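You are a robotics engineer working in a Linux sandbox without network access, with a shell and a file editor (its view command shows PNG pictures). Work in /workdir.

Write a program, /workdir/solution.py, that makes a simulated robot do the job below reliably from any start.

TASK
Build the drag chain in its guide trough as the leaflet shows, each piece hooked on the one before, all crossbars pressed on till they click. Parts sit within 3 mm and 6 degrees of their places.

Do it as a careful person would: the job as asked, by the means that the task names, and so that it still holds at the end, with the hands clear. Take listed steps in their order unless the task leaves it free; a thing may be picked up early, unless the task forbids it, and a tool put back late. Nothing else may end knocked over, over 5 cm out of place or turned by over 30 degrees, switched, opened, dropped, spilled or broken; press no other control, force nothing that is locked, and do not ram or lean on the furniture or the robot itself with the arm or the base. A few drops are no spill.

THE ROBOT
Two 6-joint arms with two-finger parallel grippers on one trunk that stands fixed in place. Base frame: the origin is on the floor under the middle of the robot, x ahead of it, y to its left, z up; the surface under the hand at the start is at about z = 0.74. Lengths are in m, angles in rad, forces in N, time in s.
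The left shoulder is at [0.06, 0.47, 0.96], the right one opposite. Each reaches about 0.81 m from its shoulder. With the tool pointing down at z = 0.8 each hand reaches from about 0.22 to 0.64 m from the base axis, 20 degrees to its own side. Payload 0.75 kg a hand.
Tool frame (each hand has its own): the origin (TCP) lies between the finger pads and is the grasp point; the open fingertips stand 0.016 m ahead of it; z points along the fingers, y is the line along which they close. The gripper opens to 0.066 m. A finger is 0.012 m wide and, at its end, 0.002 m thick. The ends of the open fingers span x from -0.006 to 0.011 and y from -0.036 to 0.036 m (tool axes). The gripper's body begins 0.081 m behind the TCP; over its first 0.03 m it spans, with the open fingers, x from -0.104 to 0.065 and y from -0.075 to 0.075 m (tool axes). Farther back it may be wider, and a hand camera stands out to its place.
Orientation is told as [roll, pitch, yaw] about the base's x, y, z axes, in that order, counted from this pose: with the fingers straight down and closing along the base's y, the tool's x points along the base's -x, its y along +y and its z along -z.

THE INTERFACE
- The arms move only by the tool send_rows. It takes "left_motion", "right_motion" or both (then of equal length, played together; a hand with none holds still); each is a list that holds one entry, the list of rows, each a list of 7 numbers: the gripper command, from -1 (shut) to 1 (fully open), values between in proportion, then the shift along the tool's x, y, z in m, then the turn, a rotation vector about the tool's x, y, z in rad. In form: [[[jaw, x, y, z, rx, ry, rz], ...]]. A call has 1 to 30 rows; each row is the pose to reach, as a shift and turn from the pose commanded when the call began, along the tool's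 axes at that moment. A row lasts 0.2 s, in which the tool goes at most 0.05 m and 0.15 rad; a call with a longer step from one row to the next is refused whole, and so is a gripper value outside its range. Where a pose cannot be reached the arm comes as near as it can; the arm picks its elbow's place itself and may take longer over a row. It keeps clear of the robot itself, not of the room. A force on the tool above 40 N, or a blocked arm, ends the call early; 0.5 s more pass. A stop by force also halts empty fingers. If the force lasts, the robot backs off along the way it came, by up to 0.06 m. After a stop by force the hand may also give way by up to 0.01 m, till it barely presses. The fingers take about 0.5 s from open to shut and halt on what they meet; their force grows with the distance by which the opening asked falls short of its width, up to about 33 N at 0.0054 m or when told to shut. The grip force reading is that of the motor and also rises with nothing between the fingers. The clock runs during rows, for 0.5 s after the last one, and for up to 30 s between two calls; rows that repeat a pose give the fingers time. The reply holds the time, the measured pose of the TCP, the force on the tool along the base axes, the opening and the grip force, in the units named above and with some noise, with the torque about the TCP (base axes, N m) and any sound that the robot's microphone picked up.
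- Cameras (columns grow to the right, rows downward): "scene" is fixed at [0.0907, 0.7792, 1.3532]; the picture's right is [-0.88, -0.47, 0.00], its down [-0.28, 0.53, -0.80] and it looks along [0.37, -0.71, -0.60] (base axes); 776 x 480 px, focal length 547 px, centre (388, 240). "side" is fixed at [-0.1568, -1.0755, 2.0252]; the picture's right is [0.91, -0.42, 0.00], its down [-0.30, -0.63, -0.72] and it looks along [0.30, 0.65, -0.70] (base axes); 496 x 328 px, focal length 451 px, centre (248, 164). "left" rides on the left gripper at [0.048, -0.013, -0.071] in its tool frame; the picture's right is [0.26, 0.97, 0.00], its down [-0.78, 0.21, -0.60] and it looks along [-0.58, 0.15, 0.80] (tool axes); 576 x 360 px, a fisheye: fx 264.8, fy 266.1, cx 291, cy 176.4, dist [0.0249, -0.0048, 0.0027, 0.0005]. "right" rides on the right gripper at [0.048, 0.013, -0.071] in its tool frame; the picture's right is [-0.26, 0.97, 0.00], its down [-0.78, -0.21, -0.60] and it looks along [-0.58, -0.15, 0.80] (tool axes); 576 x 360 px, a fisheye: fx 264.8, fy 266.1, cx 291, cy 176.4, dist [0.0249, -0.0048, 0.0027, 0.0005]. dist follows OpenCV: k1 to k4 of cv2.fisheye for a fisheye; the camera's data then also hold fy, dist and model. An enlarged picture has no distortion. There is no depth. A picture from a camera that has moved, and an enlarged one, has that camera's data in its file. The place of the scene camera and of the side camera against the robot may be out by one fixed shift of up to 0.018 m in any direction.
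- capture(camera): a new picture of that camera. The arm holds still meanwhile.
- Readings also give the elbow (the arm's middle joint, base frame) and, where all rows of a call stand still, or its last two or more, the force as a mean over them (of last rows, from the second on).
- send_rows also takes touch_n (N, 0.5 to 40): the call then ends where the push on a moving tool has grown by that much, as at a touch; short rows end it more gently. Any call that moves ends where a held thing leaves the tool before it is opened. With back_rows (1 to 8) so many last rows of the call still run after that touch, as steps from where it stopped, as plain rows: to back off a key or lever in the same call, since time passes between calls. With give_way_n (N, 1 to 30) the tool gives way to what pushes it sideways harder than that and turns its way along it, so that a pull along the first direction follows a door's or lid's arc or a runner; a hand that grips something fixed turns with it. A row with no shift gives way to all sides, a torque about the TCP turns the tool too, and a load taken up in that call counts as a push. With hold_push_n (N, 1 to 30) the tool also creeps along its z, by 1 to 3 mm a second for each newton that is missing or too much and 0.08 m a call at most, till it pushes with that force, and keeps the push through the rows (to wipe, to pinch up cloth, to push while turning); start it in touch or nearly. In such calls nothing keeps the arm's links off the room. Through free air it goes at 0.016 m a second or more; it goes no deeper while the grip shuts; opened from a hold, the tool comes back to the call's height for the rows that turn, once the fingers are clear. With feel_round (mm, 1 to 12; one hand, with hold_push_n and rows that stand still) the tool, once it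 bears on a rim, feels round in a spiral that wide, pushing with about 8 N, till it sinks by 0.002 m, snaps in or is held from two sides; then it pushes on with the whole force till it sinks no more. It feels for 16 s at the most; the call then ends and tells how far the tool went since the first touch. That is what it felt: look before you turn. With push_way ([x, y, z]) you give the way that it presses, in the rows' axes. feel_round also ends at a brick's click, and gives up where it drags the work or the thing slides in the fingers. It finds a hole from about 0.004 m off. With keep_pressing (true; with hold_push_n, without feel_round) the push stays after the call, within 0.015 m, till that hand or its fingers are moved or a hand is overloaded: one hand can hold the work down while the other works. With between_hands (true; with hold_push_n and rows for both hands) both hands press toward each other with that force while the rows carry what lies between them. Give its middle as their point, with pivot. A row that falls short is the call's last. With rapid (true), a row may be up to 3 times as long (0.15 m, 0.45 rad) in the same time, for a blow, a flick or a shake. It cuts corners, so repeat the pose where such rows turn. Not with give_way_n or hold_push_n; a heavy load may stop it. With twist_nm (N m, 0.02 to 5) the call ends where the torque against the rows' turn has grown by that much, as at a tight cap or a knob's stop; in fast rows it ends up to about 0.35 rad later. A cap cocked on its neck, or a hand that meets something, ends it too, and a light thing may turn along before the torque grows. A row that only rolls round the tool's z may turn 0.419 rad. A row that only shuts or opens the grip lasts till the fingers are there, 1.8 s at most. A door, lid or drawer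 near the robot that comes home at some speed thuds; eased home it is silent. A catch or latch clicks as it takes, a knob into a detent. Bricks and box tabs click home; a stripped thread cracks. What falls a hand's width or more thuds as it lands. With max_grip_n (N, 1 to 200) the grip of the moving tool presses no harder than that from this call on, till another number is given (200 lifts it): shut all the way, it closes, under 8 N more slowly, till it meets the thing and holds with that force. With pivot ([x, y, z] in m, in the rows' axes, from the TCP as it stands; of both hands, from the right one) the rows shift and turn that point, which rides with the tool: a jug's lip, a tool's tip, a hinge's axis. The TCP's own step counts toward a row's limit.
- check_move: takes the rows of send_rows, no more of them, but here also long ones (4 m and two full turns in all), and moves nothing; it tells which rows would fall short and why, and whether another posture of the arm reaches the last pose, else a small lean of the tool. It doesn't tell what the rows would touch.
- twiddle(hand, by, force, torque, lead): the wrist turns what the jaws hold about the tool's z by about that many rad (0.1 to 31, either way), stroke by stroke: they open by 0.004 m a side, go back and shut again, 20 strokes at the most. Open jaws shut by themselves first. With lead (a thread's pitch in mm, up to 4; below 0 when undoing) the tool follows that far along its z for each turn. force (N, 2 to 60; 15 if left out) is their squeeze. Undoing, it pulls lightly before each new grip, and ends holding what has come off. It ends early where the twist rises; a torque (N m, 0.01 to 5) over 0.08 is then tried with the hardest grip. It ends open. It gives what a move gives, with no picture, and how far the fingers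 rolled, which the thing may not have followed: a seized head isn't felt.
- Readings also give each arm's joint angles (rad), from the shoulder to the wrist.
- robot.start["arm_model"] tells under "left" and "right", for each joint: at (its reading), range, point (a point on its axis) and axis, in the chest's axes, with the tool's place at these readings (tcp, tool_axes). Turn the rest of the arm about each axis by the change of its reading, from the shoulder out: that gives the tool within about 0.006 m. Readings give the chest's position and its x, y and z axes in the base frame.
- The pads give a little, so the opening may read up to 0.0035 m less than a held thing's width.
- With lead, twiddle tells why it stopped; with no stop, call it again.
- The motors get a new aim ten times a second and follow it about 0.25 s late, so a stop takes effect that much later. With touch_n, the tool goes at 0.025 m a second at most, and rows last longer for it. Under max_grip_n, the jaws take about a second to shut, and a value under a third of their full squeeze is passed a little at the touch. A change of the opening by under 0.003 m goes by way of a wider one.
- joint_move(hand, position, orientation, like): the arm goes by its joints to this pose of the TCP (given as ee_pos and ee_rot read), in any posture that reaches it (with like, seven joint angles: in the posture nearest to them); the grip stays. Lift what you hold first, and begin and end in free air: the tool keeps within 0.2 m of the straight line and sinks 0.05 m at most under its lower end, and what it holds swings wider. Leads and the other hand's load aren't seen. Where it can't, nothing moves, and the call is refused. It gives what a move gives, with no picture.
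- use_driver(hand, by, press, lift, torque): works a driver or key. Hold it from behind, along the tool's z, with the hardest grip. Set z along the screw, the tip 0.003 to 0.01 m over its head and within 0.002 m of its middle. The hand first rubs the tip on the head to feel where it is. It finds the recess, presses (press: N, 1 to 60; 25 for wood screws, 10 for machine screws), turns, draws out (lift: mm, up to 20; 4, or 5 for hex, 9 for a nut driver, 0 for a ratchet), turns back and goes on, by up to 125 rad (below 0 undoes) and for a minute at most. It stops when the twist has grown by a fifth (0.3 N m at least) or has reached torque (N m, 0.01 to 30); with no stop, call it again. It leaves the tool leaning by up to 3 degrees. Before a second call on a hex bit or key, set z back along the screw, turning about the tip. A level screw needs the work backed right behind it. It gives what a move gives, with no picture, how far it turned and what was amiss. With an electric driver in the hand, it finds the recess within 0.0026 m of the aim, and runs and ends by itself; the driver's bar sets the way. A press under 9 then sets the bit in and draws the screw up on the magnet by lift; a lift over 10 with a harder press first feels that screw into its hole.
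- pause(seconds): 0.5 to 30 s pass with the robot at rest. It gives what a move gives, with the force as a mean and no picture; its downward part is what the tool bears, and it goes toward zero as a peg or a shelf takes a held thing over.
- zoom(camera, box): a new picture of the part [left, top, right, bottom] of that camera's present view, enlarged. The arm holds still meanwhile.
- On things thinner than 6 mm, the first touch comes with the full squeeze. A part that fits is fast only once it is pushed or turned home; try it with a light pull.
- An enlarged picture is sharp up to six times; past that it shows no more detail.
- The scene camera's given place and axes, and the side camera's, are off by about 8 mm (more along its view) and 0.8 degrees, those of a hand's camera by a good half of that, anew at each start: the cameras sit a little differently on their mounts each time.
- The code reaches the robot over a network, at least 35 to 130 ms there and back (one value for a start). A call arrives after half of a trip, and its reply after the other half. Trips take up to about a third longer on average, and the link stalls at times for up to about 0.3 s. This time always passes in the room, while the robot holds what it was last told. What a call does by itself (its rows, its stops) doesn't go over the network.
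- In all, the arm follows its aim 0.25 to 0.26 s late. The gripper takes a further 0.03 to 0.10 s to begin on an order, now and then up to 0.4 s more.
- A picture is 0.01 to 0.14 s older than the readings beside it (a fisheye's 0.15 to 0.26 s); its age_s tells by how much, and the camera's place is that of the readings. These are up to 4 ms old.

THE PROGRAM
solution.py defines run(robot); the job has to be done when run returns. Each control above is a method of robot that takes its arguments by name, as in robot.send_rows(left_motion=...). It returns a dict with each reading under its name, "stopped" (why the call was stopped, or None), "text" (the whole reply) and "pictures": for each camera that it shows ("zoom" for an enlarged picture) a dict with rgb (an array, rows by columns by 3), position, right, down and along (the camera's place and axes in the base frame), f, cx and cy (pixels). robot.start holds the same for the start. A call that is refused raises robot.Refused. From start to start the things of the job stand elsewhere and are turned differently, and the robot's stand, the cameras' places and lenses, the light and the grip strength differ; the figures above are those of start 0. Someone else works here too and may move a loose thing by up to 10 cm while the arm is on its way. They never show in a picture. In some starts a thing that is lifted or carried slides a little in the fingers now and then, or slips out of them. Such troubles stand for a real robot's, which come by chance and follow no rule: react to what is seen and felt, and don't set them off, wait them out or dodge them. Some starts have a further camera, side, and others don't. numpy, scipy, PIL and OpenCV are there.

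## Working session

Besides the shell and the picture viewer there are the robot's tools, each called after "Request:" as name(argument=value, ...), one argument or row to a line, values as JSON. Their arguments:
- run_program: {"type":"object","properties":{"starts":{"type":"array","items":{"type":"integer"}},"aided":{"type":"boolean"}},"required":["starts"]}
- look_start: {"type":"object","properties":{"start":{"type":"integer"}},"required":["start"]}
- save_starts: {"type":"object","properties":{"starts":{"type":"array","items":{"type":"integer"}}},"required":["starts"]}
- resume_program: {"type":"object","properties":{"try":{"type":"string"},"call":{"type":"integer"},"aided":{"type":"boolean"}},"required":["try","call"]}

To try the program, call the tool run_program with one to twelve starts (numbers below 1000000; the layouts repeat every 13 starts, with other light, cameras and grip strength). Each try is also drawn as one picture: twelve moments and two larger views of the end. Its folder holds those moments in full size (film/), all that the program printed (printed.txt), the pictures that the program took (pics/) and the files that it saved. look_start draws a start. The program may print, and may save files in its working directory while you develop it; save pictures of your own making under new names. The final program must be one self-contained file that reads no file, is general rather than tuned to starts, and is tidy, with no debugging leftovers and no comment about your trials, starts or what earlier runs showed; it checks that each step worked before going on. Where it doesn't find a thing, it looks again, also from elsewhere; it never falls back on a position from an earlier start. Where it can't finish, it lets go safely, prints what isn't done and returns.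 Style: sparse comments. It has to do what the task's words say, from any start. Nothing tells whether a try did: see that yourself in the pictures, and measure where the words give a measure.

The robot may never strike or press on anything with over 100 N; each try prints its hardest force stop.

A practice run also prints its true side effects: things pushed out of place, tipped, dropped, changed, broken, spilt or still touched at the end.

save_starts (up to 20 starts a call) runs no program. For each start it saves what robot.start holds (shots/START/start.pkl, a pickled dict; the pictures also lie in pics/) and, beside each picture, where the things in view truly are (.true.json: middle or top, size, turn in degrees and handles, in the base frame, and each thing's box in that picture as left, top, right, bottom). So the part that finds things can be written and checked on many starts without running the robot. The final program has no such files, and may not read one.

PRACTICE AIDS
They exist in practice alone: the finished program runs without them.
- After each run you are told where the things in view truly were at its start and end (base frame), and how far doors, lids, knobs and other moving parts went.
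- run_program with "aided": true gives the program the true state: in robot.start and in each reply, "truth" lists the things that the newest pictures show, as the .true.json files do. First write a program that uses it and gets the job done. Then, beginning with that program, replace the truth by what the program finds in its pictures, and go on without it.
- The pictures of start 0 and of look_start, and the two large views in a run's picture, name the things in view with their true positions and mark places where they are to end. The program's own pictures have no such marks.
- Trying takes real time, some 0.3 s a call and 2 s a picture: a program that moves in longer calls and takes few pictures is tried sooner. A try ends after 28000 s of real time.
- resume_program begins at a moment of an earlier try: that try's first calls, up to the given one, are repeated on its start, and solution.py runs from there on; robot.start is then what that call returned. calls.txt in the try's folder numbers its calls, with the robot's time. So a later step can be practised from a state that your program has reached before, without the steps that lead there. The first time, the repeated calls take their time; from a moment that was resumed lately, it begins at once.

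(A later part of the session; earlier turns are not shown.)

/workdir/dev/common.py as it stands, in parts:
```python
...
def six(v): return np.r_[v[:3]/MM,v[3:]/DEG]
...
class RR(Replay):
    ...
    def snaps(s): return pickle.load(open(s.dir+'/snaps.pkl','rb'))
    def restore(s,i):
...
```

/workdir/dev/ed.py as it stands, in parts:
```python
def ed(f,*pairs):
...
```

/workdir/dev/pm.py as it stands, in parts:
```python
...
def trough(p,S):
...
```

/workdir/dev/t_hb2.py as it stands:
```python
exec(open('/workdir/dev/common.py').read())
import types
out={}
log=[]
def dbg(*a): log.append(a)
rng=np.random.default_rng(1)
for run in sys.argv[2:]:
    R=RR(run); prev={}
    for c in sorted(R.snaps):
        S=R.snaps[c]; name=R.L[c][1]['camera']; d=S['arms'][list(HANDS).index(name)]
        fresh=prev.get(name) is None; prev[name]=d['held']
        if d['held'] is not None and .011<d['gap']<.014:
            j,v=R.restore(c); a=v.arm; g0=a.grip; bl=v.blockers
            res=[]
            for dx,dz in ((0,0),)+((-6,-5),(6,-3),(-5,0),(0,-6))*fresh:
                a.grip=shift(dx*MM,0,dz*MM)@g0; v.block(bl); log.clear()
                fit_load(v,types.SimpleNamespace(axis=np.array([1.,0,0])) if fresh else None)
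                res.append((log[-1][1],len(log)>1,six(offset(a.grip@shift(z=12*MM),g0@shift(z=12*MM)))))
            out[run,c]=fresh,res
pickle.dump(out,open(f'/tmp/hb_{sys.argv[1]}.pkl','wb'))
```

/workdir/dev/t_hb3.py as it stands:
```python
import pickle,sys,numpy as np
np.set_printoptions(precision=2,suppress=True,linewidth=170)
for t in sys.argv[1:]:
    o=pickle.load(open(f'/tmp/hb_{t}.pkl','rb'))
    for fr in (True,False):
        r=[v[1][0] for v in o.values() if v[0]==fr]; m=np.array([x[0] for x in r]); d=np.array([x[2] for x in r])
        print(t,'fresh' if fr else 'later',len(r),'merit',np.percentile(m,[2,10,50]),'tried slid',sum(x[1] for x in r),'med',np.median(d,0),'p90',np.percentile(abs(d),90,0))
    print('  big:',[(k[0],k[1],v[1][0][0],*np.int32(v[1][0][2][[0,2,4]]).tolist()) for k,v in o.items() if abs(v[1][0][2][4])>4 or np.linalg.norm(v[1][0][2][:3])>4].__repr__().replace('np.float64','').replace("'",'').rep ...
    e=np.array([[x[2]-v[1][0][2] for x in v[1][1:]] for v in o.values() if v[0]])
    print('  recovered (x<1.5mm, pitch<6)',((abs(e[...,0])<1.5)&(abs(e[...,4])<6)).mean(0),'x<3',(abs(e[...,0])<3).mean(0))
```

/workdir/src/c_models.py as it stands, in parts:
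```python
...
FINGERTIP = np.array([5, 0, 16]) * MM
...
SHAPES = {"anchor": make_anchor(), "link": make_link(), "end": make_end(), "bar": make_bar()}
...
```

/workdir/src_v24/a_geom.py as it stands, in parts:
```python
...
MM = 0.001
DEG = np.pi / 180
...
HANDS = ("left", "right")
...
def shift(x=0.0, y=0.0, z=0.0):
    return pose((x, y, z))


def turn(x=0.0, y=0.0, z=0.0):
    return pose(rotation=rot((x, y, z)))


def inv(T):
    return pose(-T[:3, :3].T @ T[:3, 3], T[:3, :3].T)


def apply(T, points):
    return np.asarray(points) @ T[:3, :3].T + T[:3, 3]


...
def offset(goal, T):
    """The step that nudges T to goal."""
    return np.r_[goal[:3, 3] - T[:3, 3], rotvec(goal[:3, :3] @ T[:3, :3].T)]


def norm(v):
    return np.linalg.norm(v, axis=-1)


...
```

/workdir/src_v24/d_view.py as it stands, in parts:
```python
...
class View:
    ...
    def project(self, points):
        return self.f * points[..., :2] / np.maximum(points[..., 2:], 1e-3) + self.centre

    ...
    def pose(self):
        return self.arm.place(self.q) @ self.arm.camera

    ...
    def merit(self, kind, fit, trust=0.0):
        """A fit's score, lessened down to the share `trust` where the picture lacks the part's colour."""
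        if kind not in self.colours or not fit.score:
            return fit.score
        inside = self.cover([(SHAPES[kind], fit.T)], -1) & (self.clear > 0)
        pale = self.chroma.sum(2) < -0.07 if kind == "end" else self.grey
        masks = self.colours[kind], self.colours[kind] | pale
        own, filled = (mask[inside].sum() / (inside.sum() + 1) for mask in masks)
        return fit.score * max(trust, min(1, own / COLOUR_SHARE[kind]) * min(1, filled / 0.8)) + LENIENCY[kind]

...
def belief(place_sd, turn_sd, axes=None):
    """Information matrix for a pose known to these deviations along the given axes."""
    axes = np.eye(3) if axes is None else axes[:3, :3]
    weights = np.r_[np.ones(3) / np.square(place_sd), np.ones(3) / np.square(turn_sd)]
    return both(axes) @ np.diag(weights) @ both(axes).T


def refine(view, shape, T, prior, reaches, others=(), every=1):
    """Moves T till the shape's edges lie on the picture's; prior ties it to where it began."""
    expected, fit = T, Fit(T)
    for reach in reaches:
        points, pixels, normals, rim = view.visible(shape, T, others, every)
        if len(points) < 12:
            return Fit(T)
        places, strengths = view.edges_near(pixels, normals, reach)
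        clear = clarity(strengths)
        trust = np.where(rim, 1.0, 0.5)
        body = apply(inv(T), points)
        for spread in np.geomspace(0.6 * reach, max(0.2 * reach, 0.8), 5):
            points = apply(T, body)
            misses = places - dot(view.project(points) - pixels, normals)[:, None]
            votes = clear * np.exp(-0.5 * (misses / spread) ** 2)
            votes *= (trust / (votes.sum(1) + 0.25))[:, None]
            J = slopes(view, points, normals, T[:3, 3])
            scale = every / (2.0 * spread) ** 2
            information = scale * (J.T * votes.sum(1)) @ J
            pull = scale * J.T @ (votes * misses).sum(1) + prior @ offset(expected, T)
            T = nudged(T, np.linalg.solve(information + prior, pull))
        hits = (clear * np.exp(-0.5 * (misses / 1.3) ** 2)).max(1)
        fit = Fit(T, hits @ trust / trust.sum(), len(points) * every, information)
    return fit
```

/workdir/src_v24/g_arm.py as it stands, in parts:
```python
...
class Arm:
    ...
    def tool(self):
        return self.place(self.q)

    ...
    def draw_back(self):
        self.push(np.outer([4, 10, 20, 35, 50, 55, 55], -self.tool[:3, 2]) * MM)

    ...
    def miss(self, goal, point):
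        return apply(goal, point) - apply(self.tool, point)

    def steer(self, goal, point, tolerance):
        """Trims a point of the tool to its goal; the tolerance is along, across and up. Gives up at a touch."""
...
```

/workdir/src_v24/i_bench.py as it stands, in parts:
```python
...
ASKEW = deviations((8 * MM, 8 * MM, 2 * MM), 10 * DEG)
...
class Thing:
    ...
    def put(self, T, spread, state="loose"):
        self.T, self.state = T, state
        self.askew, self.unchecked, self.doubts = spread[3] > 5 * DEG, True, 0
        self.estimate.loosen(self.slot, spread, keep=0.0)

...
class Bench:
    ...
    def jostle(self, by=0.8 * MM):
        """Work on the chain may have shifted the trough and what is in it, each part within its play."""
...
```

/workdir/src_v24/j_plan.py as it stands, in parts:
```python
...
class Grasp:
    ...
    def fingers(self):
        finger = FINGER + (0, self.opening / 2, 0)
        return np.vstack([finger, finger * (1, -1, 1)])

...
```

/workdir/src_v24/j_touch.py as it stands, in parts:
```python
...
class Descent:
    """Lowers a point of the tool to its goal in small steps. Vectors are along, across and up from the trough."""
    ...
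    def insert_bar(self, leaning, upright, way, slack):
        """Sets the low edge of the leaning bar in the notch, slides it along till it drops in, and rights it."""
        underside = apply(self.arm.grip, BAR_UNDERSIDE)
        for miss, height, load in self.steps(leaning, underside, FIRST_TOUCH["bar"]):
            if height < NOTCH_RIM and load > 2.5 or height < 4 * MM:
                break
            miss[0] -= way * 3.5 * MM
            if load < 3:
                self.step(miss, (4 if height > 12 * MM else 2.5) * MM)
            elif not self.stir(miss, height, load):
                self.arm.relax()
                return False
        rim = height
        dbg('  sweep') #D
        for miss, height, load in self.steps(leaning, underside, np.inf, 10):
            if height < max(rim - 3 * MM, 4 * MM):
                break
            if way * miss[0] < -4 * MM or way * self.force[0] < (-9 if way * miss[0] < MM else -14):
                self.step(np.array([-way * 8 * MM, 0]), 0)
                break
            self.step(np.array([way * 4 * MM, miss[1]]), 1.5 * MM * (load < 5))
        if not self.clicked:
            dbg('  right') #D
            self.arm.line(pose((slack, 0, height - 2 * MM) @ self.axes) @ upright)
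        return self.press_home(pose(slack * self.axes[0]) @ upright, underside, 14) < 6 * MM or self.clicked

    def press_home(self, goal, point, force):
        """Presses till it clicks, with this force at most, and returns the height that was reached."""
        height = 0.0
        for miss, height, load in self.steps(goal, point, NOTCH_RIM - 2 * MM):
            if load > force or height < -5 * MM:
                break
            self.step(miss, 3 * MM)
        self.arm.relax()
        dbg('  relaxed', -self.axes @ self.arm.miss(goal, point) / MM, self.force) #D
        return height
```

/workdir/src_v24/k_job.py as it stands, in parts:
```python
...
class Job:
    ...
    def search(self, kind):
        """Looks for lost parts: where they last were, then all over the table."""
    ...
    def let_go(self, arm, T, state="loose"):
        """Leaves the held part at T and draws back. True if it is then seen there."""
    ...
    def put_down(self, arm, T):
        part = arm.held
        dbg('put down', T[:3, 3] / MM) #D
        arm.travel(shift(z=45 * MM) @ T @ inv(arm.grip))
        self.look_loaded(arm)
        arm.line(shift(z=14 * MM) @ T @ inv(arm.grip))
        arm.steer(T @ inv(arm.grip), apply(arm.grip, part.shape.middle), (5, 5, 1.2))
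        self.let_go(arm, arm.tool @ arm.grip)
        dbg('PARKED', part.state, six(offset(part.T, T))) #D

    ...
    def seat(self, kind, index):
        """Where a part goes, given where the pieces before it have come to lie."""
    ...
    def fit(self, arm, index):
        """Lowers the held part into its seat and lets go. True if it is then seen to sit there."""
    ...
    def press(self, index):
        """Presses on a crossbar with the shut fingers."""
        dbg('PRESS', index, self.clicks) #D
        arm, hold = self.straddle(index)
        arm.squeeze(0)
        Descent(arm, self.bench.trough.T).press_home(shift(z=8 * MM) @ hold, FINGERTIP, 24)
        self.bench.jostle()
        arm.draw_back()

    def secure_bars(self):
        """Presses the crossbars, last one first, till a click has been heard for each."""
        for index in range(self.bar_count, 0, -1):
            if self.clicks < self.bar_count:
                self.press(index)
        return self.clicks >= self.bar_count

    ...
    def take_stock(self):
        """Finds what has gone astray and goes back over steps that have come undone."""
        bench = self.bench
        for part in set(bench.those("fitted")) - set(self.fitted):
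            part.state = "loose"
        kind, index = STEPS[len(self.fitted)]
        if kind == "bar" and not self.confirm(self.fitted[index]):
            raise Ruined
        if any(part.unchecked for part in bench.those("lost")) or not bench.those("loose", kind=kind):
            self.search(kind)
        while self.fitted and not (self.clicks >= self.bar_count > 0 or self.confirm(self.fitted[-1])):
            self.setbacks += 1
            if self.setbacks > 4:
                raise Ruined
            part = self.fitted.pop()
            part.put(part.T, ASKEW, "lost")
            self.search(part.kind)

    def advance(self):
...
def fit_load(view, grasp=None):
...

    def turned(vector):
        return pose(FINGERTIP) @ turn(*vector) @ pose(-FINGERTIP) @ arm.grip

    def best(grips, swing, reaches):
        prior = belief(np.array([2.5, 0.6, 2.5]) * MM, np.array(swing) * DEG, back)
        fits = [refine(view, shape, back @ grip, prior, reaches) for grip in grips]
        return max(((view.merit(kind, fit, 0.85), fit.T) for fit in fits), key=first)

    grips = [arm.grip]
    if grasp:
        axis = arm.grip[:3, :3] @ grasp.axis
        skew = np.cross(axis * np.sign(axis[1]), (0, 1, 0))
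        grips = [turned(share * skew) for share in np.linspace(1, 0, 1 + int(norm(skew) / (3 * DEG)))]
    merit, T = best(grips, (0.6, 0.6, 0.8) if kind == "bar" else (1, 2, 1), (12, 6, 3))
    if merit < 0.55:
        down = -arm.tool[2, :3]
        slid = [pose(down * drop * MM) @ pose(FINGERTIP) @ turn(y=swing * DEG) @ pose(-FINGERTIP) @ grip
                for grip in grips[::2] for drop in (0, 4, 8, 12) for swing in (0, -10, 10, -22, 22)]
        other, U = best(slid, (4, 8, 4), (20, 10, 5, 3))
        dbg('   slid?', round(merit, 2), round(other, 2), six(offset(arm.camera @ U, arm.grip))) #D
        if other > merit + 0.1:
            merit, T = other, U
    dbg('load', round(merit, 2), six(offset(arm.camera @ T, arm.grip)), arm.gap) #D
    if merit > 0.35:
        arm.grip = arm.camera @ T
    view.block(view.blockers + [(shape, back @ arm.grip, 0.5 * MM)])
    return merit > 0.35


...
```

```bash
cd /workdir; cat > dev/t_hb4.py <<'E'
exec(open('/workdir/dev/common.py').read())
import types
src=open('/workdir/src/d_view.py').read(); src=src[src.index('def refine('):].replace("    return fit\n","    fit.pixels,fit.hits,fit.rim=view.project(points),hits,rim\n    return fit\n"); exec(src)
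out={}
def rec(v,fit,a,g0):
    if not hasattr(fit,'hits'): return None
    d=norm(fit.pixels[:,None]-fit.pixels); w=1/np.exp(-.5*(d/2.5)**2).sum(1)
    return [v.merit('bar',fit,.85),fit.hits@w,(fit.hits*fit.rim)@w,w@fit.rim,w.sum(),*six(offset(a.camera@fit.T@shift(z=12*MM),g0@shift(z=12*MM)))]
for run in sys.argv[2:]:
    R=RR(run); prev={}; G={}
    for c in sorted(R.snaps):
        S=R.snaps[c]; name=R.L[c][1]['camera']; d=S['arms'][list(HANDS).index(name)]
        fresh=prev.get(name) is None; prev[name]=d['held']
        if fresh: G[name]=[d['grip'],0]
        if d['held'] is not None and .011<d['gap']<.014 and G[name][1]<3:
            n=G[name][1]; G[name][1]+=1
            if n==1: continue
            j,v=R.restore(c); a=v.arm; g0=G[name][0]; back=inv(a.camera); sh=SHAPES['bar']
            if abs(g0[1,0])<.998: continue
            res=[]
            for dx,dz in ((0,0),(-6,-5),(5,-3)):
                g=shift(dx*MM,0,dz*MM)@g0
                f0=refine(v,sh,back@g,belief(np.array([2.5,.6,2.5])*MM,np.array((.6,.6,.8))*DEG,back),(12,6,3))
                down=-a.tool[2,:3]; C={}
                for drop,aside,swing in product((0,4,8,12),(0,-5,5),(0,-10,10,-22,22)):
                    if aside and swing: continue
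                    s=pose(down*drop*MM)@shift(aside*MM)@pose(FINGERTIP)@turn(y=swing*DEG)@pose(-FINGERTIP)@g
                    C[drop,aside,swing]=rec(v,refine(v,sh,back@s,belief(np.array([2.5,.6,2.5])*MM,np.array((1,8,1))*DEG,back),(20,10,5,3)),a,g0)
                res.append((rec(v,f0,a,g0),C))
            out[run,c,n]=res
pickle.dump(out,open(f'/tmp/hc_{sys.argv[1]}.pkl','wb'))
E
set -- $(cat /tmp/runs); export OMP_NUM_THREADS=1 OPENBLAS_NUM_THREADS=1; time (python3 dev/t_hb4.py a $1 $2 $3 $4 $5 $6 & python3 dev/t_hb4.py b $7 $8 $9 ${10} ${11} ${12}; wait)
```

```text
real	1m43.439s
user	3m20.722s
sys	0m0.630s
```

```bash
cd /workdir; cat > dev/t_hb5.py <<'E'
import pickle,sys,numpy as np
np.set_printoptions(precision=2,suppress=True,linewidth=170)
o={**pickle.load(open('/tmp/hc_a.pkl','rb')),**pickle.load(open('/tmp/hc_b.pkl','rb'))}
print(len(o))
def choose(f0,C,score,margin,aside=True,trig=9):
    if f0[0]>=trig: return f0
    b=max((r for k,r in C.items() if r and (aside or not k[1])),key=score)
    return b if score(b)>score(f0)+margin else f0
S={'merit':lambda r:r[0],'ev':lambda r:np.log(r[1]),'ev*m':lambda r:np.log(r[1]*(r[0]+.05))/2,'ev-.3rim':lambda r:np.log(max(1,r[1]-.3*(r[3]-r[2]))),'evshare':lambda r:r[1]/r[4],'ev*sh':lambda r:np.log(r[1]**2/r[4])/2,'rimshare':lambda r:r[2]/r[3]}
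def show(name,margin,aside,trig,list_=False):
    D=np.array([[choose(f0,C,S[name],margin,aside,trig)[5:] for f0,C in v] for v in o.values()])
    fresh=np.array([k[2]==0 for k in o]); ok=(abs(D[...,0]-.8)<3)&(abs(D[...,4])<7)
    print(f'{name:9s}',margin,aside,trig,'fresh',ok[fresh].mean(0),'later',ok[~fresh].mean(0))
    if list_: print([(k[0],k[1],*np.int32(d[0,[0,2,4]]).tolist()) for k,d,g in zip(o,D,ok) if not g[0]])
show('merit',.1,False,0,True);show('merit',.1,False,.55);show('merit',.1,True,.55)
for n in S:
    for m in (.04,.1): show(n,m,True,9)
show('ev',.06,True,9,True)
E
python3 dev/t_hb5.py
```

```text
159
merit     0.1 False 0 fresh [0.99 0.   0.85] later [1.   0.01 0.41]
[('26_191', 628, -6, 5, 0)]
merit     0.1 False 0.55 fresh [0.95 0.81 0.94] later [0.96 0.74 0.74]
merit     0.1 True 0.55 fresh [0.96 0.91 0.94] later [0.95 0.96 0.8 ]
merit     0.04 True 9 fresh [0.94 0.91 0.93] later [0.95 0.96 0.92]
merit     0.1 True 9 fresh [0.96 0.91 0.94] later [0.95 0.96 0.82]
ev        0.04 True 9 fresh [0.95 0.96 0.95] later [0.85 0.93 0.77]
ev        0.1 True 9 fresh [0.96 0.96 0.91] later [0.92 0.93 0.69]
ev*m      0.04 True 9 fresh [0.96 0.96 0.95] later [0.95 0.97 0.89]
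ev*m      0.1 True 9 fresh [0.96 0.96 0.95] later [0.95 0.97 0.85]
ev-.3rim  0.04 True 9 fresh [0.96 0.96 0.95] later [0.92 0.97 0.86]
ev-.3rim  0.1 True 9 fresh [0.96 0.96 0.95] later [0.93 0.97 0.81]
evshare   0.04 True 9 fresh [0.95 0.92 0.95] later [0.95 0.96 0.92]
evshare   0.1 True 9 fresh [0.95 0.92 0.93] later [0.95 0.93 0.74]
ev*sh     0.04 True 9 fresh [0.96 0.95 0.95] later [0.93 0.96 0.88]
ev*sh     0.1 True 9 fresh [0.96 0.95 0.95] later [0.95 0.96 0.76]
rimshare  0.04 True 9 fresh [0.95 0.92 0.95] later [0.95 0.97 0.93]
rimshare  0.1 True 9 fresh [0.95 0.92 0.95] later [0.95 0.97 0.91]
ev        0.06 True 9 fresh [0.95 0.96 0.93] later [0.86 0.93 0.77]
[('35_3089', 647, 5, 3, 5), ('35_3089', 653, 5, 5, 0), ('35_3075', 346, 4, -2, -1), ('35_3075', 526, 3, -3, -3), ('35_3065', 673, 5, 2, 5), ('35_3065', 677, 4, 2, 2), ('35_3086', 538, 5, -2, -5), ('35_3091', 424, 3, -2, 0), ('35_3091', 485, 4, -2, -3), ('26_191', 628, 4, 4, 3), ('26_191', 632, 4, 3, 3), ('26_195', 391, 5, -2, -6), ('26_195', 504, 4, -3, -2), ('26_197', 633, 5, 0, 0)]
```

```bash
cd /workdir; for d in runs/02[3-6]_* runs/035_*; do awk -v d=${d#runs/} '/MOVE/{k=$3} /put down/{p=$0} /PARKED/{print d,k,p,$3,$4,$5,$6,$7,$8,$9}' $d/notes.txt; done | sed 's/[][]/ /g' | awk '{n[$2" "($8==750.0?"flat":"other")" "$9]++} $2=="bar"&&$8!=750.0{print} END{for(k in n)print k,n[k]}' | sed 's/  */ /g'
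```

```text
023_start169 bar 491 put down 318.4 -268.8 756.5 loose 0.5 -1.1 0.5 -2.5 -0.5 0.6 
023_start174 bar 562 put down 358.9 -108.0 750.1 loose 0.4 -1.1 1.0 -1.6 -1.5 2.3 
023_start175 bar 547 put down 330.4 -24.9 749.9 loose -1.1 3.5 0.8 0.9 -0.2 -0.1 
023_start176 bar 477 put down 352.1 -68.0 750.1 loose -0.2 -1.3 0.5 -1.1 -0.4 3.3 
023_start179 bar 628 put down 548.8 -254.4 756.5 loose -0.3 1.8 1.4 -1.4 0.2 -0.3 
024_start178 bar 549 put down 534.1 -313.1 756.5 loose -0.2 3.4 1.8 1.4 1.2 -0.5 
024_start180 bar 618 put down 365.3 -22.8 749.9 loose -1.3 -2.4 1.1 0.0 1.1 1.4 
025_start182 bar 543 put down 322.2 -265.2 756.5 loose -0.6 -0.0 0.8 -2.3 -0.3 1.7 
025_start186 bar 535 put down 343.1 8.1 750.1 loose 2.3 0.7 1.4 -0.2 -0.6 0.1 
025_start187 bar 561 put down 361.8 -170.1 749.8 loose 0.2 0.8 0.9 0.2 0.1 1.0 
025_start188 bar 597 put down 333.5 -9.9 750.1 loose -1.1 3.9 1.2 0.5 -0.6 -0.1 
026_start184 bar 615 put down 355.1 -18.4 750.1 loose 0.5 -0.8 1.6 0.9 0.4 -0.9 
026_start191 bar 561 put down 487.8 -282.8 756.5 loose -1.9 -1.1 1.8 -1.8 -0.8 -0.1 
026_start194 bar 580 put down 339.2 -22.7 750.1 loose 2.1 -2.4 0.6 -0.8 -2.9 -0.1 
026_start195 bar 538 put down 494.1 -313.9 756.6 loose -1.5 -0.0 1.3 1.5 2.1 0.5 
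026_start195 bar 562 put down 365.1 -23.6 750.1 loose 3.4 1.6 2.4 -0.5 -4.8 -1.3 
026_start196 bar 480 put down 373.8 -189.1 750.1 loose -1.3 -0.6 3.5 -1.8 0.1 0.1 
026_start199 bar 517 put down 345.9 7.3 750.1 loose 0.2 0.3 2.3 -0.7 1.3 -0.0 
035_start3065 bar 517 put down 346.0 -10.1 750.1 loose 0.1 -0.8 2.2 -0.4 -0.6 -0.4 
035_start3065 bar 582 put down 370.1 -10.1 750.1 loose -1.4 0.9 0.8 0.0 -0.0 0.4 
035_start3065 bar 652 put down 394.2 4.8 750.1 loose 0.3 0.8 2.0 2.2 0.6 0.3 
035_start3065 bar 706 put down 547.2 -315.4 756.6 loose -0.7 0.2 2.2 -0.1 -0.7 -0.3 
035_start3065 bar 729 put down 358.4 -10.0 750.1 loose 1.3 0.1 0.6 0.2 -1.0 0.1 
035_start3075 bar 499 put down 386.3 -158.1 749.9 loose -1.7 -2.6 0.9 -3.1 -0.4 -0.1 
035_start3086 bar 688 put down 346.0 -4.2 750.3 loose -1.3 4.7 0.9 0.5 0.4 -0.0 
035_start3086 bar 739 put down 371.9 -243.9 750.3 loose -0.3 -0.9 0.7 -1.9 0.1 -1.2 
035_start3091 bar 582 put down 381.9 -9.9 749.9 loose 1.9 1.3 1.1 0.0 -0.0 -0.0 
035_start604211 bar 386 put down 370.4 169.5 749.9 loose -3.6 -0.2 2.8 -1.1 -1.4 0.9 
035_start604211 bar 442 put down 358.8 -25.7 749.9 loose -3.8 -1.8 0.4 0.6 0.2 0.4 
035_start604211 bar 502 put down 371.0 49.3 749.9 loose -0.6 0.8 2.0 1.4 -0.6 0.3 
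035_start604211 bar 565 put down 383.0 -10.6 749.9 loose -0.0 -3.3 1.0 0.1 0.6 -0.3 
035_start604211 bar 620 put down 371.2 -85.4 749.9 loose 0.3 1.9 1.2 0.5 0.3 0.1 
end flat loose 14
end other loose 8
anchor other loose 1
anchor other lost 6
bar flat loose 40
anchor flat loose 12
link other loose 26
bar other loose 32
link flat loose 40
```

```bash
cd /workdir; for d in runs/02[0-6]_* runs/029* runs/035_*; do [ -f $d/notes.txt ] && awk -v d=${d#runs/} '/ sink /{s=$0} /firm/{f=$0; ls=s; n=0} /PRESS/{n++; if(n==1){w=1; p=$0}} /relaxed/{if(w){print d,p,"|",ls,"|",f,"|",s; w=0}}' $d/notes.txt; done | sed 's/[][]/ /g; s/  */ /g; s/_start/_/' | cut -c1-190
```

```text
025_183 456 PRESS 2 1 | 341 sink 4 0.3 0.0 1.1 3.8 -7.1 9.3 0 | 343 firm end -0.1 -0.1 0.0 0.1 0.1 -0.0 | 467 sink 0 1.3 0.9 0.9 0.0 0.2 6.7 1
025_185 443 PRESS 2 1 | 438 sink 0 -1.7 -0.5 0.7 2.7 2.9 7.0 1 | 440 firm bar 0.2 -0.1 -0.6 -0.0 0.4 0.3 | 455 sink 0 1.3 1.1 1.9 -0.1 0.2 3.4 1
025_192 593 PRESS 4 3 | 392 sink 0 0.0 -0.2 1.7 -0.1 -1.1 8.0 0 | 394 firm end -0.2 -0.0 0.2 -0.2 -0.0 -0.1 | 604 sink 0 0.6 1.4 4.0 -5.7 -4.1 5.0 1
026_194 443 PRESS 2 1 | 438 sink 0 -0.3 1.4 2.4 -4.2 4.7 4.0 1 | 440 firm bar -0.1 0.2 -1.0 -0.1 -0.0 0.4 | 456 sink 0 -1.3 1.4 4.9 0.5 1.1 2.2 1
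035_3065 626 PRESS 4 3 | 621 sink 0 -1.8 0.6 1.5 0.7 2.2 2.3 1 | 623 firm bar 1.0 0.1 -0.9 -0.7 -0.4 0.3 | 638 sink 0 0.4 1.4 5.0 -3.0 -2.6 5.1 1
035_3075 403 PRESS 3 2 | 398 sink 0 0.4 3.0 1.5 -4.1 -4.7 14.8 0 | 400 firm bar -0.2 0.2 -0.2 0.1 -0.3 -1.7 | 414 sink 0 0.5 0.3 0.6 -1.6 -1.9 5.3 1
035_3089 670 PRESS 6 5 | 665 sink 0 0.7 2.8 -8.2 -0.2 2.1 2.3 0 | 667 firm bar 1.7 -0.1 -2.0 -0.0 -0.1 0.9 | 687 sink 0 -1.7 2.4 -5.1 -1.4 1.0 15.4 0
035_604211 361 PRESS 1 0 | 320 sink 0 -0.1 0.0 0.9 -0.2 0.2 5.4 0 | 322 firm end -0.3 -0.3 0.2 0.4 -0.6 -0.3 | 373 sink 0 -0.4 -1.1 -0.2 -3.1 -3.1 5.2 1
```

```bash
cd /workdir; awk '/ sink /{s=$0} /PRESS/{w=1; p=$0} /relaxed/{if(w){print p,"|",s; w=0}}' runs/035_start3089/notes.txt | sed 's/[][]/ /g; s/  */ /g'; ls dev | tr '\n' ' '; cat dev/build.py
```

```text
 670 PRESS 6 5 | 687 sink 0 -1.7 2.4 -5.1 -1.4 1.0 15.4 0
 689 PRESS 5 5 | 707 sink 0 -1.8 2.0 1.1 0.6 -2.6 24.8 0
 709 PRESS 4 5 | 729 sink 0 -1.3 2.3 1.9 -5.4 6.3 24.4 0
 731 PRESS 3 5 | 754 sink 0 -1.0 1.8 4.1 -4.4 4.3 25.4 0
 756 PRESS 2 5 | 779 sink 0 2.2 1.1 4.7 -2.7 -3.8 24.5 0
 781 PRESS 1 5 | 803 sink 0 1.4 2.3 2.1 -1.7 -3.0 25.8 0
 814 PRESS 6 5 | 828 sink 0 -1.1 0.6 -5.5 -0.2 -1.2 8.3 0
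 830 PRESS 5 5 | 846 sink 0 -0.2 1.0 1.1 7.7 -9.1 24.8 0
 848 PRESS 4 5 | 866 sink 0 -1.8 1.4 1.7 2.5 -4.3 24.6 0
 868 PRESS 3 5 | 892 sink 0 -1.9 2.0 3.5 -5.7 4.1 24.1 0
 894 PRESS 2 5 | 921 sink 0 1.4 2.2 4.5 3.2 2.1 25.2 0
 923 PRESS 1 5 | 943 sink 0 2.0 1.3 1.9 -6.6 -9.9 26.8 0
 945 PRESS 6 5 | 960 sink 0 -0.9 1.6 -5.4 1.5 -1.3 13.0 0
 962 PRESS 5 5 | 978 sink 0 -1.1 1.3 1.2 6.4 -8.0 24.8 0
 980 PRESS 4 5 | 998 sink 0 -2.0 1.9 4.4 3.9 -6.4 26.6 0
 1000 PRESS 3 5 | 1024 sink 0 -1.5 1.9 3.9 -8.9 9.5 24.6 0
 1026 PRESS 2 5 | 1050 sink 0 2.3 1.3 4.5 -4.0 -6.2 25.5 0
 1052 PRESS 1 5 | 1074 sink 0 1.0 2.3 2.4 -2.3 -3.2 25.1 0
bars.py barstat.py base0.py build.py cast.pkl common.py dropper.py drops.py ed.py field.pkl field.py final_v21.py final_v23.py fingerfit.py fric.py hook.py joint.py measure.py mos.py mounts.pkl n.sh odd.py pic.py pm.py sheet.py t_bar.py t_cal.py t_cast.py t_clut.py t_cmd.py t_col.py t_col2.py t_dbg.py t_det.py t_flip.py t_fm.py t_hb.py t_hb2.py t_hb3.py t_hb4.py t_hb5.py t_jump.py t_kin.py t_kit.py t_miss.py t_nomove.py t_ortho.py t_ov.py t_path.py t_plan.py t_reacq.py t_relax.py t_rum.py t_screen.py t_slips.py t_tr.py t_trough.py t_trpos.py t_ud.py t_ud2.py t_upd.py t_wb.py t_x.py x_noise.py x_press.py x_survey.py x_trunk.py import sys,glob,re
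src=''.join(open(f).read() for f in sorted(glob.glob('/workdir/src/[a-z]_*.py')))
if len(sys.argv)==1: src=''.join(l for l in src.splitlines(True) if not l.rstrip().endswith('#D')).rstrip()+'\n'
for f in sys.argv[1:]: src+='\n'+(f if '=' in f else open('/workdir/dev/'+f+'.py').read())
open('/workdir/solution.py','w').write(src)
compile(src,'solution.py','exec')
```

```bash
cd /workdir; python3 - <<'E'
exec(open('/workdir/dev/ed.py').read())
ed('j_touch.py','''        return self.press_home(pose(slack * self.axes[0]) @ upright, underside, 14) < 6 * MM or self.clicked
''','''        return self.press_home(pose(slack * self.axes[0]) @ upright, underside, 14)
''','''"""Presses till it clicks, with this force at most, and returns the height that was reached."""''',
'''"""Presses with this force at most. True if it clicks, or stops at about the height of the seat."""''',
'''        return height
''','''        return self.clicked or -3 * MM < height < 6.5 * MM
''')
ed('k_job.py','''        arm.steer(T @ inv(arm.grip), apply(arm.grip, part.shape.middle), (5, 5, 1.2))
        self.let_go(arm, arm.tool @ arm.grip)
''','''        goal, middle = T @ inv(arm.grip), apply(arm.grip, part.shape.middle)
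        arm.steer(goal, middle, (5, 5, 1.2))
        self.let_go(arm, shift(*-arm.miss(goal, middle)[:2]) @ T)
''','''"""Presses on a crossbar with the shut fingers."""''','''"""Presses on a crossbar with the shut fingers. True if it is felt in its seat."""''',
'''        Descent(arm, self.bench.trough.T).press_home(shift(z=8 * MM) @ hold, FINGERTIP, 24)
        self.bench.jostle()
        arm.draw_back()
''','''        felt = Descent(arm, self.bench.trough.T).press_home(shift(z=8 * MM) @ hold, FINGERTIP, 24)
        self.bench.jostle()
        arm.draw_back()
        return felt
''','''            if self.clicks < self.bar_count:
                self.press(index)
''','''            if self.clicks < self.bar_count and not self.press(index) and index == self.bar_count:
                self.step_back()
''','''            self.setbacks += 1
            if self.setbacks > 4:
                raise Ruined
            part = self.fitted.pop()
            part.put(part.T, ASKEW, "lost")
            self.search(part.kind)
''','''            self.step_back()

    def step_back(self):
        """Counts the last step as undone and looks for its part."""
        dbg('STEP BACK', len(self.fitted)) #D
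        self.setbacks += 1
        if self.setbacks > 4:
            raise Ruined
        part = self.fitted.pop()
        part.put(part.T, ASKEW, "lost")
        self.search(part.kind)
''','''        down = -arm.tool[2, :3]
        slid = [pose(down * drop * MM) @ pose(FINGERTIP) @ turn(y=swing * DEG) @ pose(-FINGERTIP) @ grip
                for grip in grips[::2] for drop in (0, 4, 8, 12) for swing in (0, -10, 10, -22, 22)]
        other, U = best(slid, (4, 8, 4), (20, 10, 5, 3))
''','''        slides = [swung(0, angle * DEG, 0) for angle in (0, -10, 10, -22, 22)] + [shift(-5 * MM), shift(5 * MM)]
        slid = [pose(-drop * MM * arm.tool[2, :3]) @ slide @ grip
                for drop, slide, grip in product((0, 4, 8, 12), slides, grips[::2])]
        other, U = best(slid, (1, 8, 1) if kind == "bar" else (4, 8, 4), (20, 10, 5, 3))
''','''    def turned(vector):
        return pose(FINGERTIP) @ turn(*vector) @ pose(-FINGERTIP) @ arm.grip
''','''    def swung(*angles):
        return pose(FINGERTIP) @ turn(*angles) @ pose(-FINGERTIP)
''','''[turned(share * skew) for share''','''[swung(*share * skew) @ arm.grip for share''','other > merit + 0.1:','other > merit + 0.08:')
E
sed -n '/def put_down/,/def empty_hands/p' src/k_job.py; sed -n '/^def shift/,/^def inv/p' src/a_geom.py
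cat > dev/x_shift.py <<'E'
_ib=Descent.insert_bar; _n=[0]; _hf=held_firm; _done=set(); _force=[False]
def insert_bar(self, leaning, upright, way, slack):
    k=ROBOT.job.bar_count+1
    if k in (2,4,6) and k not in _done:
        _done.add(k); sg=1 if int(ROBOT.start['left_ee_pos'][0]*1e4+k//2)%2 else -1
        d=pose(self.axes[1]*sg*{2:12,4:13,6:7}[k]*MM); dbg('INJECT',k,sg)
        r=_ib(self,d@leaning,d@upright,way,slack); dbg('INJECTED',r)
        _force[0]=k>2 and not self.clicked
        return r or k>2
    return _ib(self,leaning,upright,way,slack)
Descent.insert_bar=insert_bar
def held_firm(arm):
    r=_hf(arm) or _force[0]; _force[0]=False; return r
E
python3 dev/build.py x_shift hook; export OMP_NUM_THREADS=1; python3 dev/t_hb2.py new $(cat /tmp/runs); python3 dev/t_hb3.py new
```

```text
    def put_down(self, arm, T):
        part = arm.held
        dbg('put down', T[:3, 3] / MM) #D
        arm.travel(shift(z=45 * MM) @ T @ inv(arm.grip))
        self.look_loaded(arm)
        arm.line(shift(z=14 * MM) @ T @ inv(arm.grip))
        goal, middle = T @ inv(arm.grip), apply(arm.grip, part.shape.middle)
        arm.steer(goal, middle, (5, 5, 1.2))
        self.let_go(arm, shift(*-arm.miss(goal, middle)[:2]) @ T)
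        dbg('PARKED', part.state, six(offset(part.T, T))) #D

    def empty_hands(self):
def shift(x=0.0, y=0.0, z=0.0):
    return pose((x, y, z))


def turn(x=0.0, y=0.0, z=0.0):
    return pose(rotation=rot((x, y, z)))


def inv(T):
new fresh 90 merit [0.49 0.53 0.59] tried slid 23 med [ 0.78  0.04 -0.32 -0.14 -0.04 -0.12] p90 [1.91 0.39 1.76 1.64 0.8  1.07]
new later 177 merit [0.48 0.54 0.62] tried slid 35 med [ 0.03  0.    0.12 -0.07  0.21 -0.06] p90 [1.27 0.42 2.26 0.77 0.86 0.75]
  big: [(35_3089,647,(0.54),4,6,0),(35_3089,651,(0.48),6,7,13),(35_3089,653,(0.58),9,5,6),(35_3089,667,(0.39),-1,3,-22),(35_3075,378,(0.7),1,4,8),(35_3065,398,(0.54),-1,0,-9),(35_3065,400,(0.64),0,-2,-9),(35_3065,425,(0.63),-1,1,-10),(35_3065,482,(0.58),0,4,13),(35_3065,673,(0.75),4,2,4),(35_3065,750,(0.61),0,3,0),(26_191,610,(0.56),-2,3,16),(26_191,628,(0.6),3,6,1),(26_193,433,(0.55),0,0,5),(26_197,611,(0.66),0,1,17),(26_197,629,(0.59),5,0,0),(26_197,631,(0.59),4,0,0),(26_197,633,(0.64),4,-1,0),(26_197,659,(0.65),5,-4,18)]
  recovered (x<1.5mm, pitch<6) [0.9  0.99 0.87 0.93] x<3 [0.98 0.99 0.96 0.97]
```

Request:
run_program(
  starts=[3089,3075,3006],
)

```text
start 3089: the program ran to its end; ended at 2987 s after 1766 calls; force stops 0; side effects: none; picture: runs/036_start3089/film.png
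truly, at the start (base frame, m): blue anchor bracket middle [0.328, 0.158, 0.767], turned 96.0 degrees; orange end bracket middle [0.611, -0.174, 0.767], turned 77.0 degrees; loose chain link middle [0.596, 0.126, 0.767], turned -19.0 degrees; loose chain link middle [0.58, -0.022, 0.767], turned -32.0 degrees; loose chain link middle [0.639, 0.24, 0.764], turned -163.0 degrees; loose chain link middle [0.363, -0.444, 0.767], turned -78.0 degrees; loose chain link middle [0.521, -0.449, 0.767], turned 156.0 degrees; loose chain link middle [0.656, -0.371, 0.76], turned -23.0 degrees; white crossbar middle [0.395, 0.33, 0.755], turned -67.0 degrees; white crossbar middle [0.537, 0.225, 0.76], turned -165.0 degrees; white crossbar middle [0.4, 0.116, 0.76], turned 0.0 degrees; white crossbar middle [0.402, -0.232, 0.76], turned -115.0 degrees; white crossbar middle [0.492, -0.349, 0.76], turned -161.0 degrees; white crossbar middle [0.355, -0.289, 0.76], turned -116.0 degrees; guide trough middle [0.482, -0.065, 0.76], turned -90.0 degrees; chain kit board middle [0.47, -0.065, 0.745], turned -90.0 degrees
truly, at the end (base frame, m): blue anchor bracket middle [0.491, 0.11, 0.773], turned -90.0 degrees; orange end bracket middle [0.491, -0.24, 0.773], turned -90.0 degrees; loose chain link middle [0.491, 0.009, 0.773], turned -90.0 degrees; loose chain link middle [0.491, 0.059, 0.773], turned -90.0 degrees; loose chain link middle [0.491, -0.191, 0.773], turned -90.0 degrees; loose chain link middle [0.491, -0.042, 0.773], turned -90.0 degrees; loose chain link middle [0.491, -0.091, 0.773], turned -90.0 degrees; loose chain link middle [0.491, -0.141, 0.773], turned -90.0 degrees; white crossbar middle [0.491, 0.059, 0.782], turned -90.0 degrees; white crossbar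 middle [0.491, -0.191, 0.782], turned -90.0 degrees; white crossbar middle [0.491, 0.009, 0.782], turned 90.0 degrees; white crossbar middle [0.491, -0.087, 0.786], turned 90.0 degrees; white crossbar middle [0.491, -0.042, 0.782], turned 90.0 degrees; white crossbar middle [0.491, -0.141, 0.782], turned 90.0 degrees; green wiping cloth middle [0.458, 0.518, 0.759], its own corners [[0.432, 0.587, 0.741], [0.37, 0.507, 0.759], [0.408, 0.48, 0.759], [0.52, 0.601, 0.741]], 28% lying open; short black tube middle [0.589, -0.68, 0.802], turned -90.0 degrees
Not done: 1 of the crossbars did not click

start 3075: the program ran to its end; ended at 866 s after 540 calls; force stops 0; side effects: none; picture: runs/036_start3075/film.png
truly, at the start (base frame, m): blue anchor bracket middle [0.591, 0.23, 0.767], turned -113.0 degrees; orange end bracket middle [0.595, -0.016, 0.767], turned -134.0 degrees; loose chain link middle [0.377, 0.431, 0.766], turned 119.0 degrees; loose chain link middle [0.464, 0.393, 0.767], turned -90.0 degrees; loose chain link middle [0.546, 0.43, 0.766], turned 75.0 degrees; loose chain link middle [0.334, -0.255, 0.767], turned 44.0 degrees; loose chain link middle [0.451, -0.363, 0.765], turned -103.0 degrees; loose chain link middle [0.599, -0.369, 0.764], turned -6.0 degrees; white crossbar middle [0.346, -0.034, 0.76], turned -100.0 degrees; white crossbar middle [0.32, 0.103, 0.755], turned -80.0 degrees; white crossbar middle [0.367, 0.233, 0.76], turned -15.0 degrees; white crossbar middle [0.419, -0.153, 0.76], turned -19.0 degrees; white crossbar middle [0.599, -0.161, 0.76], turned -136.0 degrees; white crossbar middle [0.321, 0.215, 0.76], turned -3.0 degrees; guide trough middle [0.482, 0.035, 0.76], turned -90.0 degrees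; chain kit board middle [0.47, 0.035, 0.745], turned -90.0 degrees
truly, at the end (base frame, m): blue anchor bracket middle [0.482, 0.209, 0.773], turned -91.0 degrees; orange end bracket middle [0.482, -0.111, 0.773], turned -90.0 degrees; loose chain link middle [0.482, 0.158, 0.773], turned -91.0 degrees; loose chain link middle [0.481, 0.085, 0.785], turned -89.0 degrees; loose chain link middle [0.479, 0.129, 0.808], turned -88.0 degrees; loose chain link middle [0.482, 0.039, 0.773], turned -89.0 degrees; loose chain link middle [0.482, -0.011, 0.773], turned -90.0 degrees; loose chain link middle [0.482, -0.061, 0.773], turned -90.0 degrees; white crossbar middle [0.346, -0.034, 0.76], turned -100.0 degrees; white crossbar middle [0.32, 0.103, 0.755], turned -80.0 degrees; white crossbar middle [0.482, 0.158, 0.782], turned 90.0 degrees; white crossbar middle [0.419, -0.153, 0.76], turned -19.0 degrees; white crossbar middle [0.599, -0.161, 0.76], turned -136.0 degrees; white crossbar middle [0.353, 0.022, 0.76], turned 180.0 degrees; green wiping cloth middle [0.458, 0.618, 0.759], its own corners [[0.433, 0.687, 0.741], [0.37, 0.607, 0.759], [0.408, 0.58, 0.759], [0.521, 0.7, 0.741]], 28% lying open; short black tube middle [0.589, -0.58, 0.802], turned -90.0 degrees
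The chain has come apart.
Not done: link 2 is not in its place; crossbar 2 is not in its place; crossbar 3 is not in its place; crossbar 4 is not in its place; crossbar 5 is not in its place; crossbar 6 is not in its place

start 3006: the program ran to its end; ended at 2815 s after 1475 calls; force stops 0; side effects: none; picture: runs/036_start3006/film.png
truly, at the start (base frame, m): blue anchor bracket middle [0.611, 0.091, 0.767], turned 99.0 degrees; orange end bracket middle [0.61, -0.13, 0.767], turned -18.0 degrees; loose chain link middle [0.345, 0.31, 0.767], turned 153.0 degrees; loose chain link middle [0.387, 0.439, 0.764], turned -142.0 degrees; loose chain link middle [0.586, 0.376, 0.767], turned 79.0 degrees; loose chain link middle [0.427, -0.287, 0.767], turned 168.0 degrees; loose chain link middle [0.669, -0.238, 0.757], turned 115.0 degrees; loose chain link middle [0.593, -0.37, 0.764], turned 107.0 degrees; white crossbar middle [0.327, -0.025, 0.76], turned -137.0 degrees; white crossbar middle [0.593, 0.296, 0.76], turned -57.0 degrees; white crossbar middle [0.563, 0.161, 0.76], turned -98.0 degrees; white crossbar middle [0.378, 0.05, 0.76], turned -71.0 degrees; white crossbar middle [0.302, 0.057, 0.75], turned 172.0 degrees; white crossbar middle [0.329, -0.207, 0.76], turned 170.0 degrees; chain kit board middle [0.47, 0.035, 0.745], turned -90.0 degrees; guide trough middle [0.482, 0.035, 0.76], turned -90.0 degrees
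truly, at the end (base frame, m): blue anchor bracket middle [0.482, 0.209, 0.773], turned -90.0 degrees; orange end bracket middle [0.483, -0.143, 0.773], turned -90.0 degrees; loose chain link middle [0.482, 0.107, 0.773], turned -90.0 degrees; loose chain link middle [0.482, 0.056, 0.773], turned -90.0 degrees; loose chain link middle [0.482, 0.157, 0.773], turned -90.0 degrees; loose chain link middle [0.482, -0.043, 0.773], turned -90.0 degrees; loose chain link middle [0.482, -0.093, 0.773], turned -90.0 degrees; loose chain link middle [0.482, 0.007, 0.773], turned -90.0 degrees; white crossbar middle [0.482, -0.093, 0.782], turned 90.0 degrees; white crossbar middle [0.482, 0.157, 0.782], turned -90.0 degrees; white crossbar middle [0.482, 0.007, 0.782], turned -89.0 degrees; white crossbar middle [0.482, 0.056, 0.782], turned 90.0 degrees; white crossbar middle [0.482, 0.107, 0.782], turned -90.0 degrees; white crossbar middle [0.482, -0.043, 0.782], turned -90.0 degrees; green wiping cloth middle [0.458, 0.618, 0.759], its own corners [[0.432, 0.687, 0.741], [0.37, 0.607, 0.759], [0.408, 0.58, 0.759], [0.52, 0.701, 0.741]], 28% lying open; short black tube middle [0.589, -0.58, 0.802], turned -90.0 degrees
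The chain is built and every crossbar has clicked.
```

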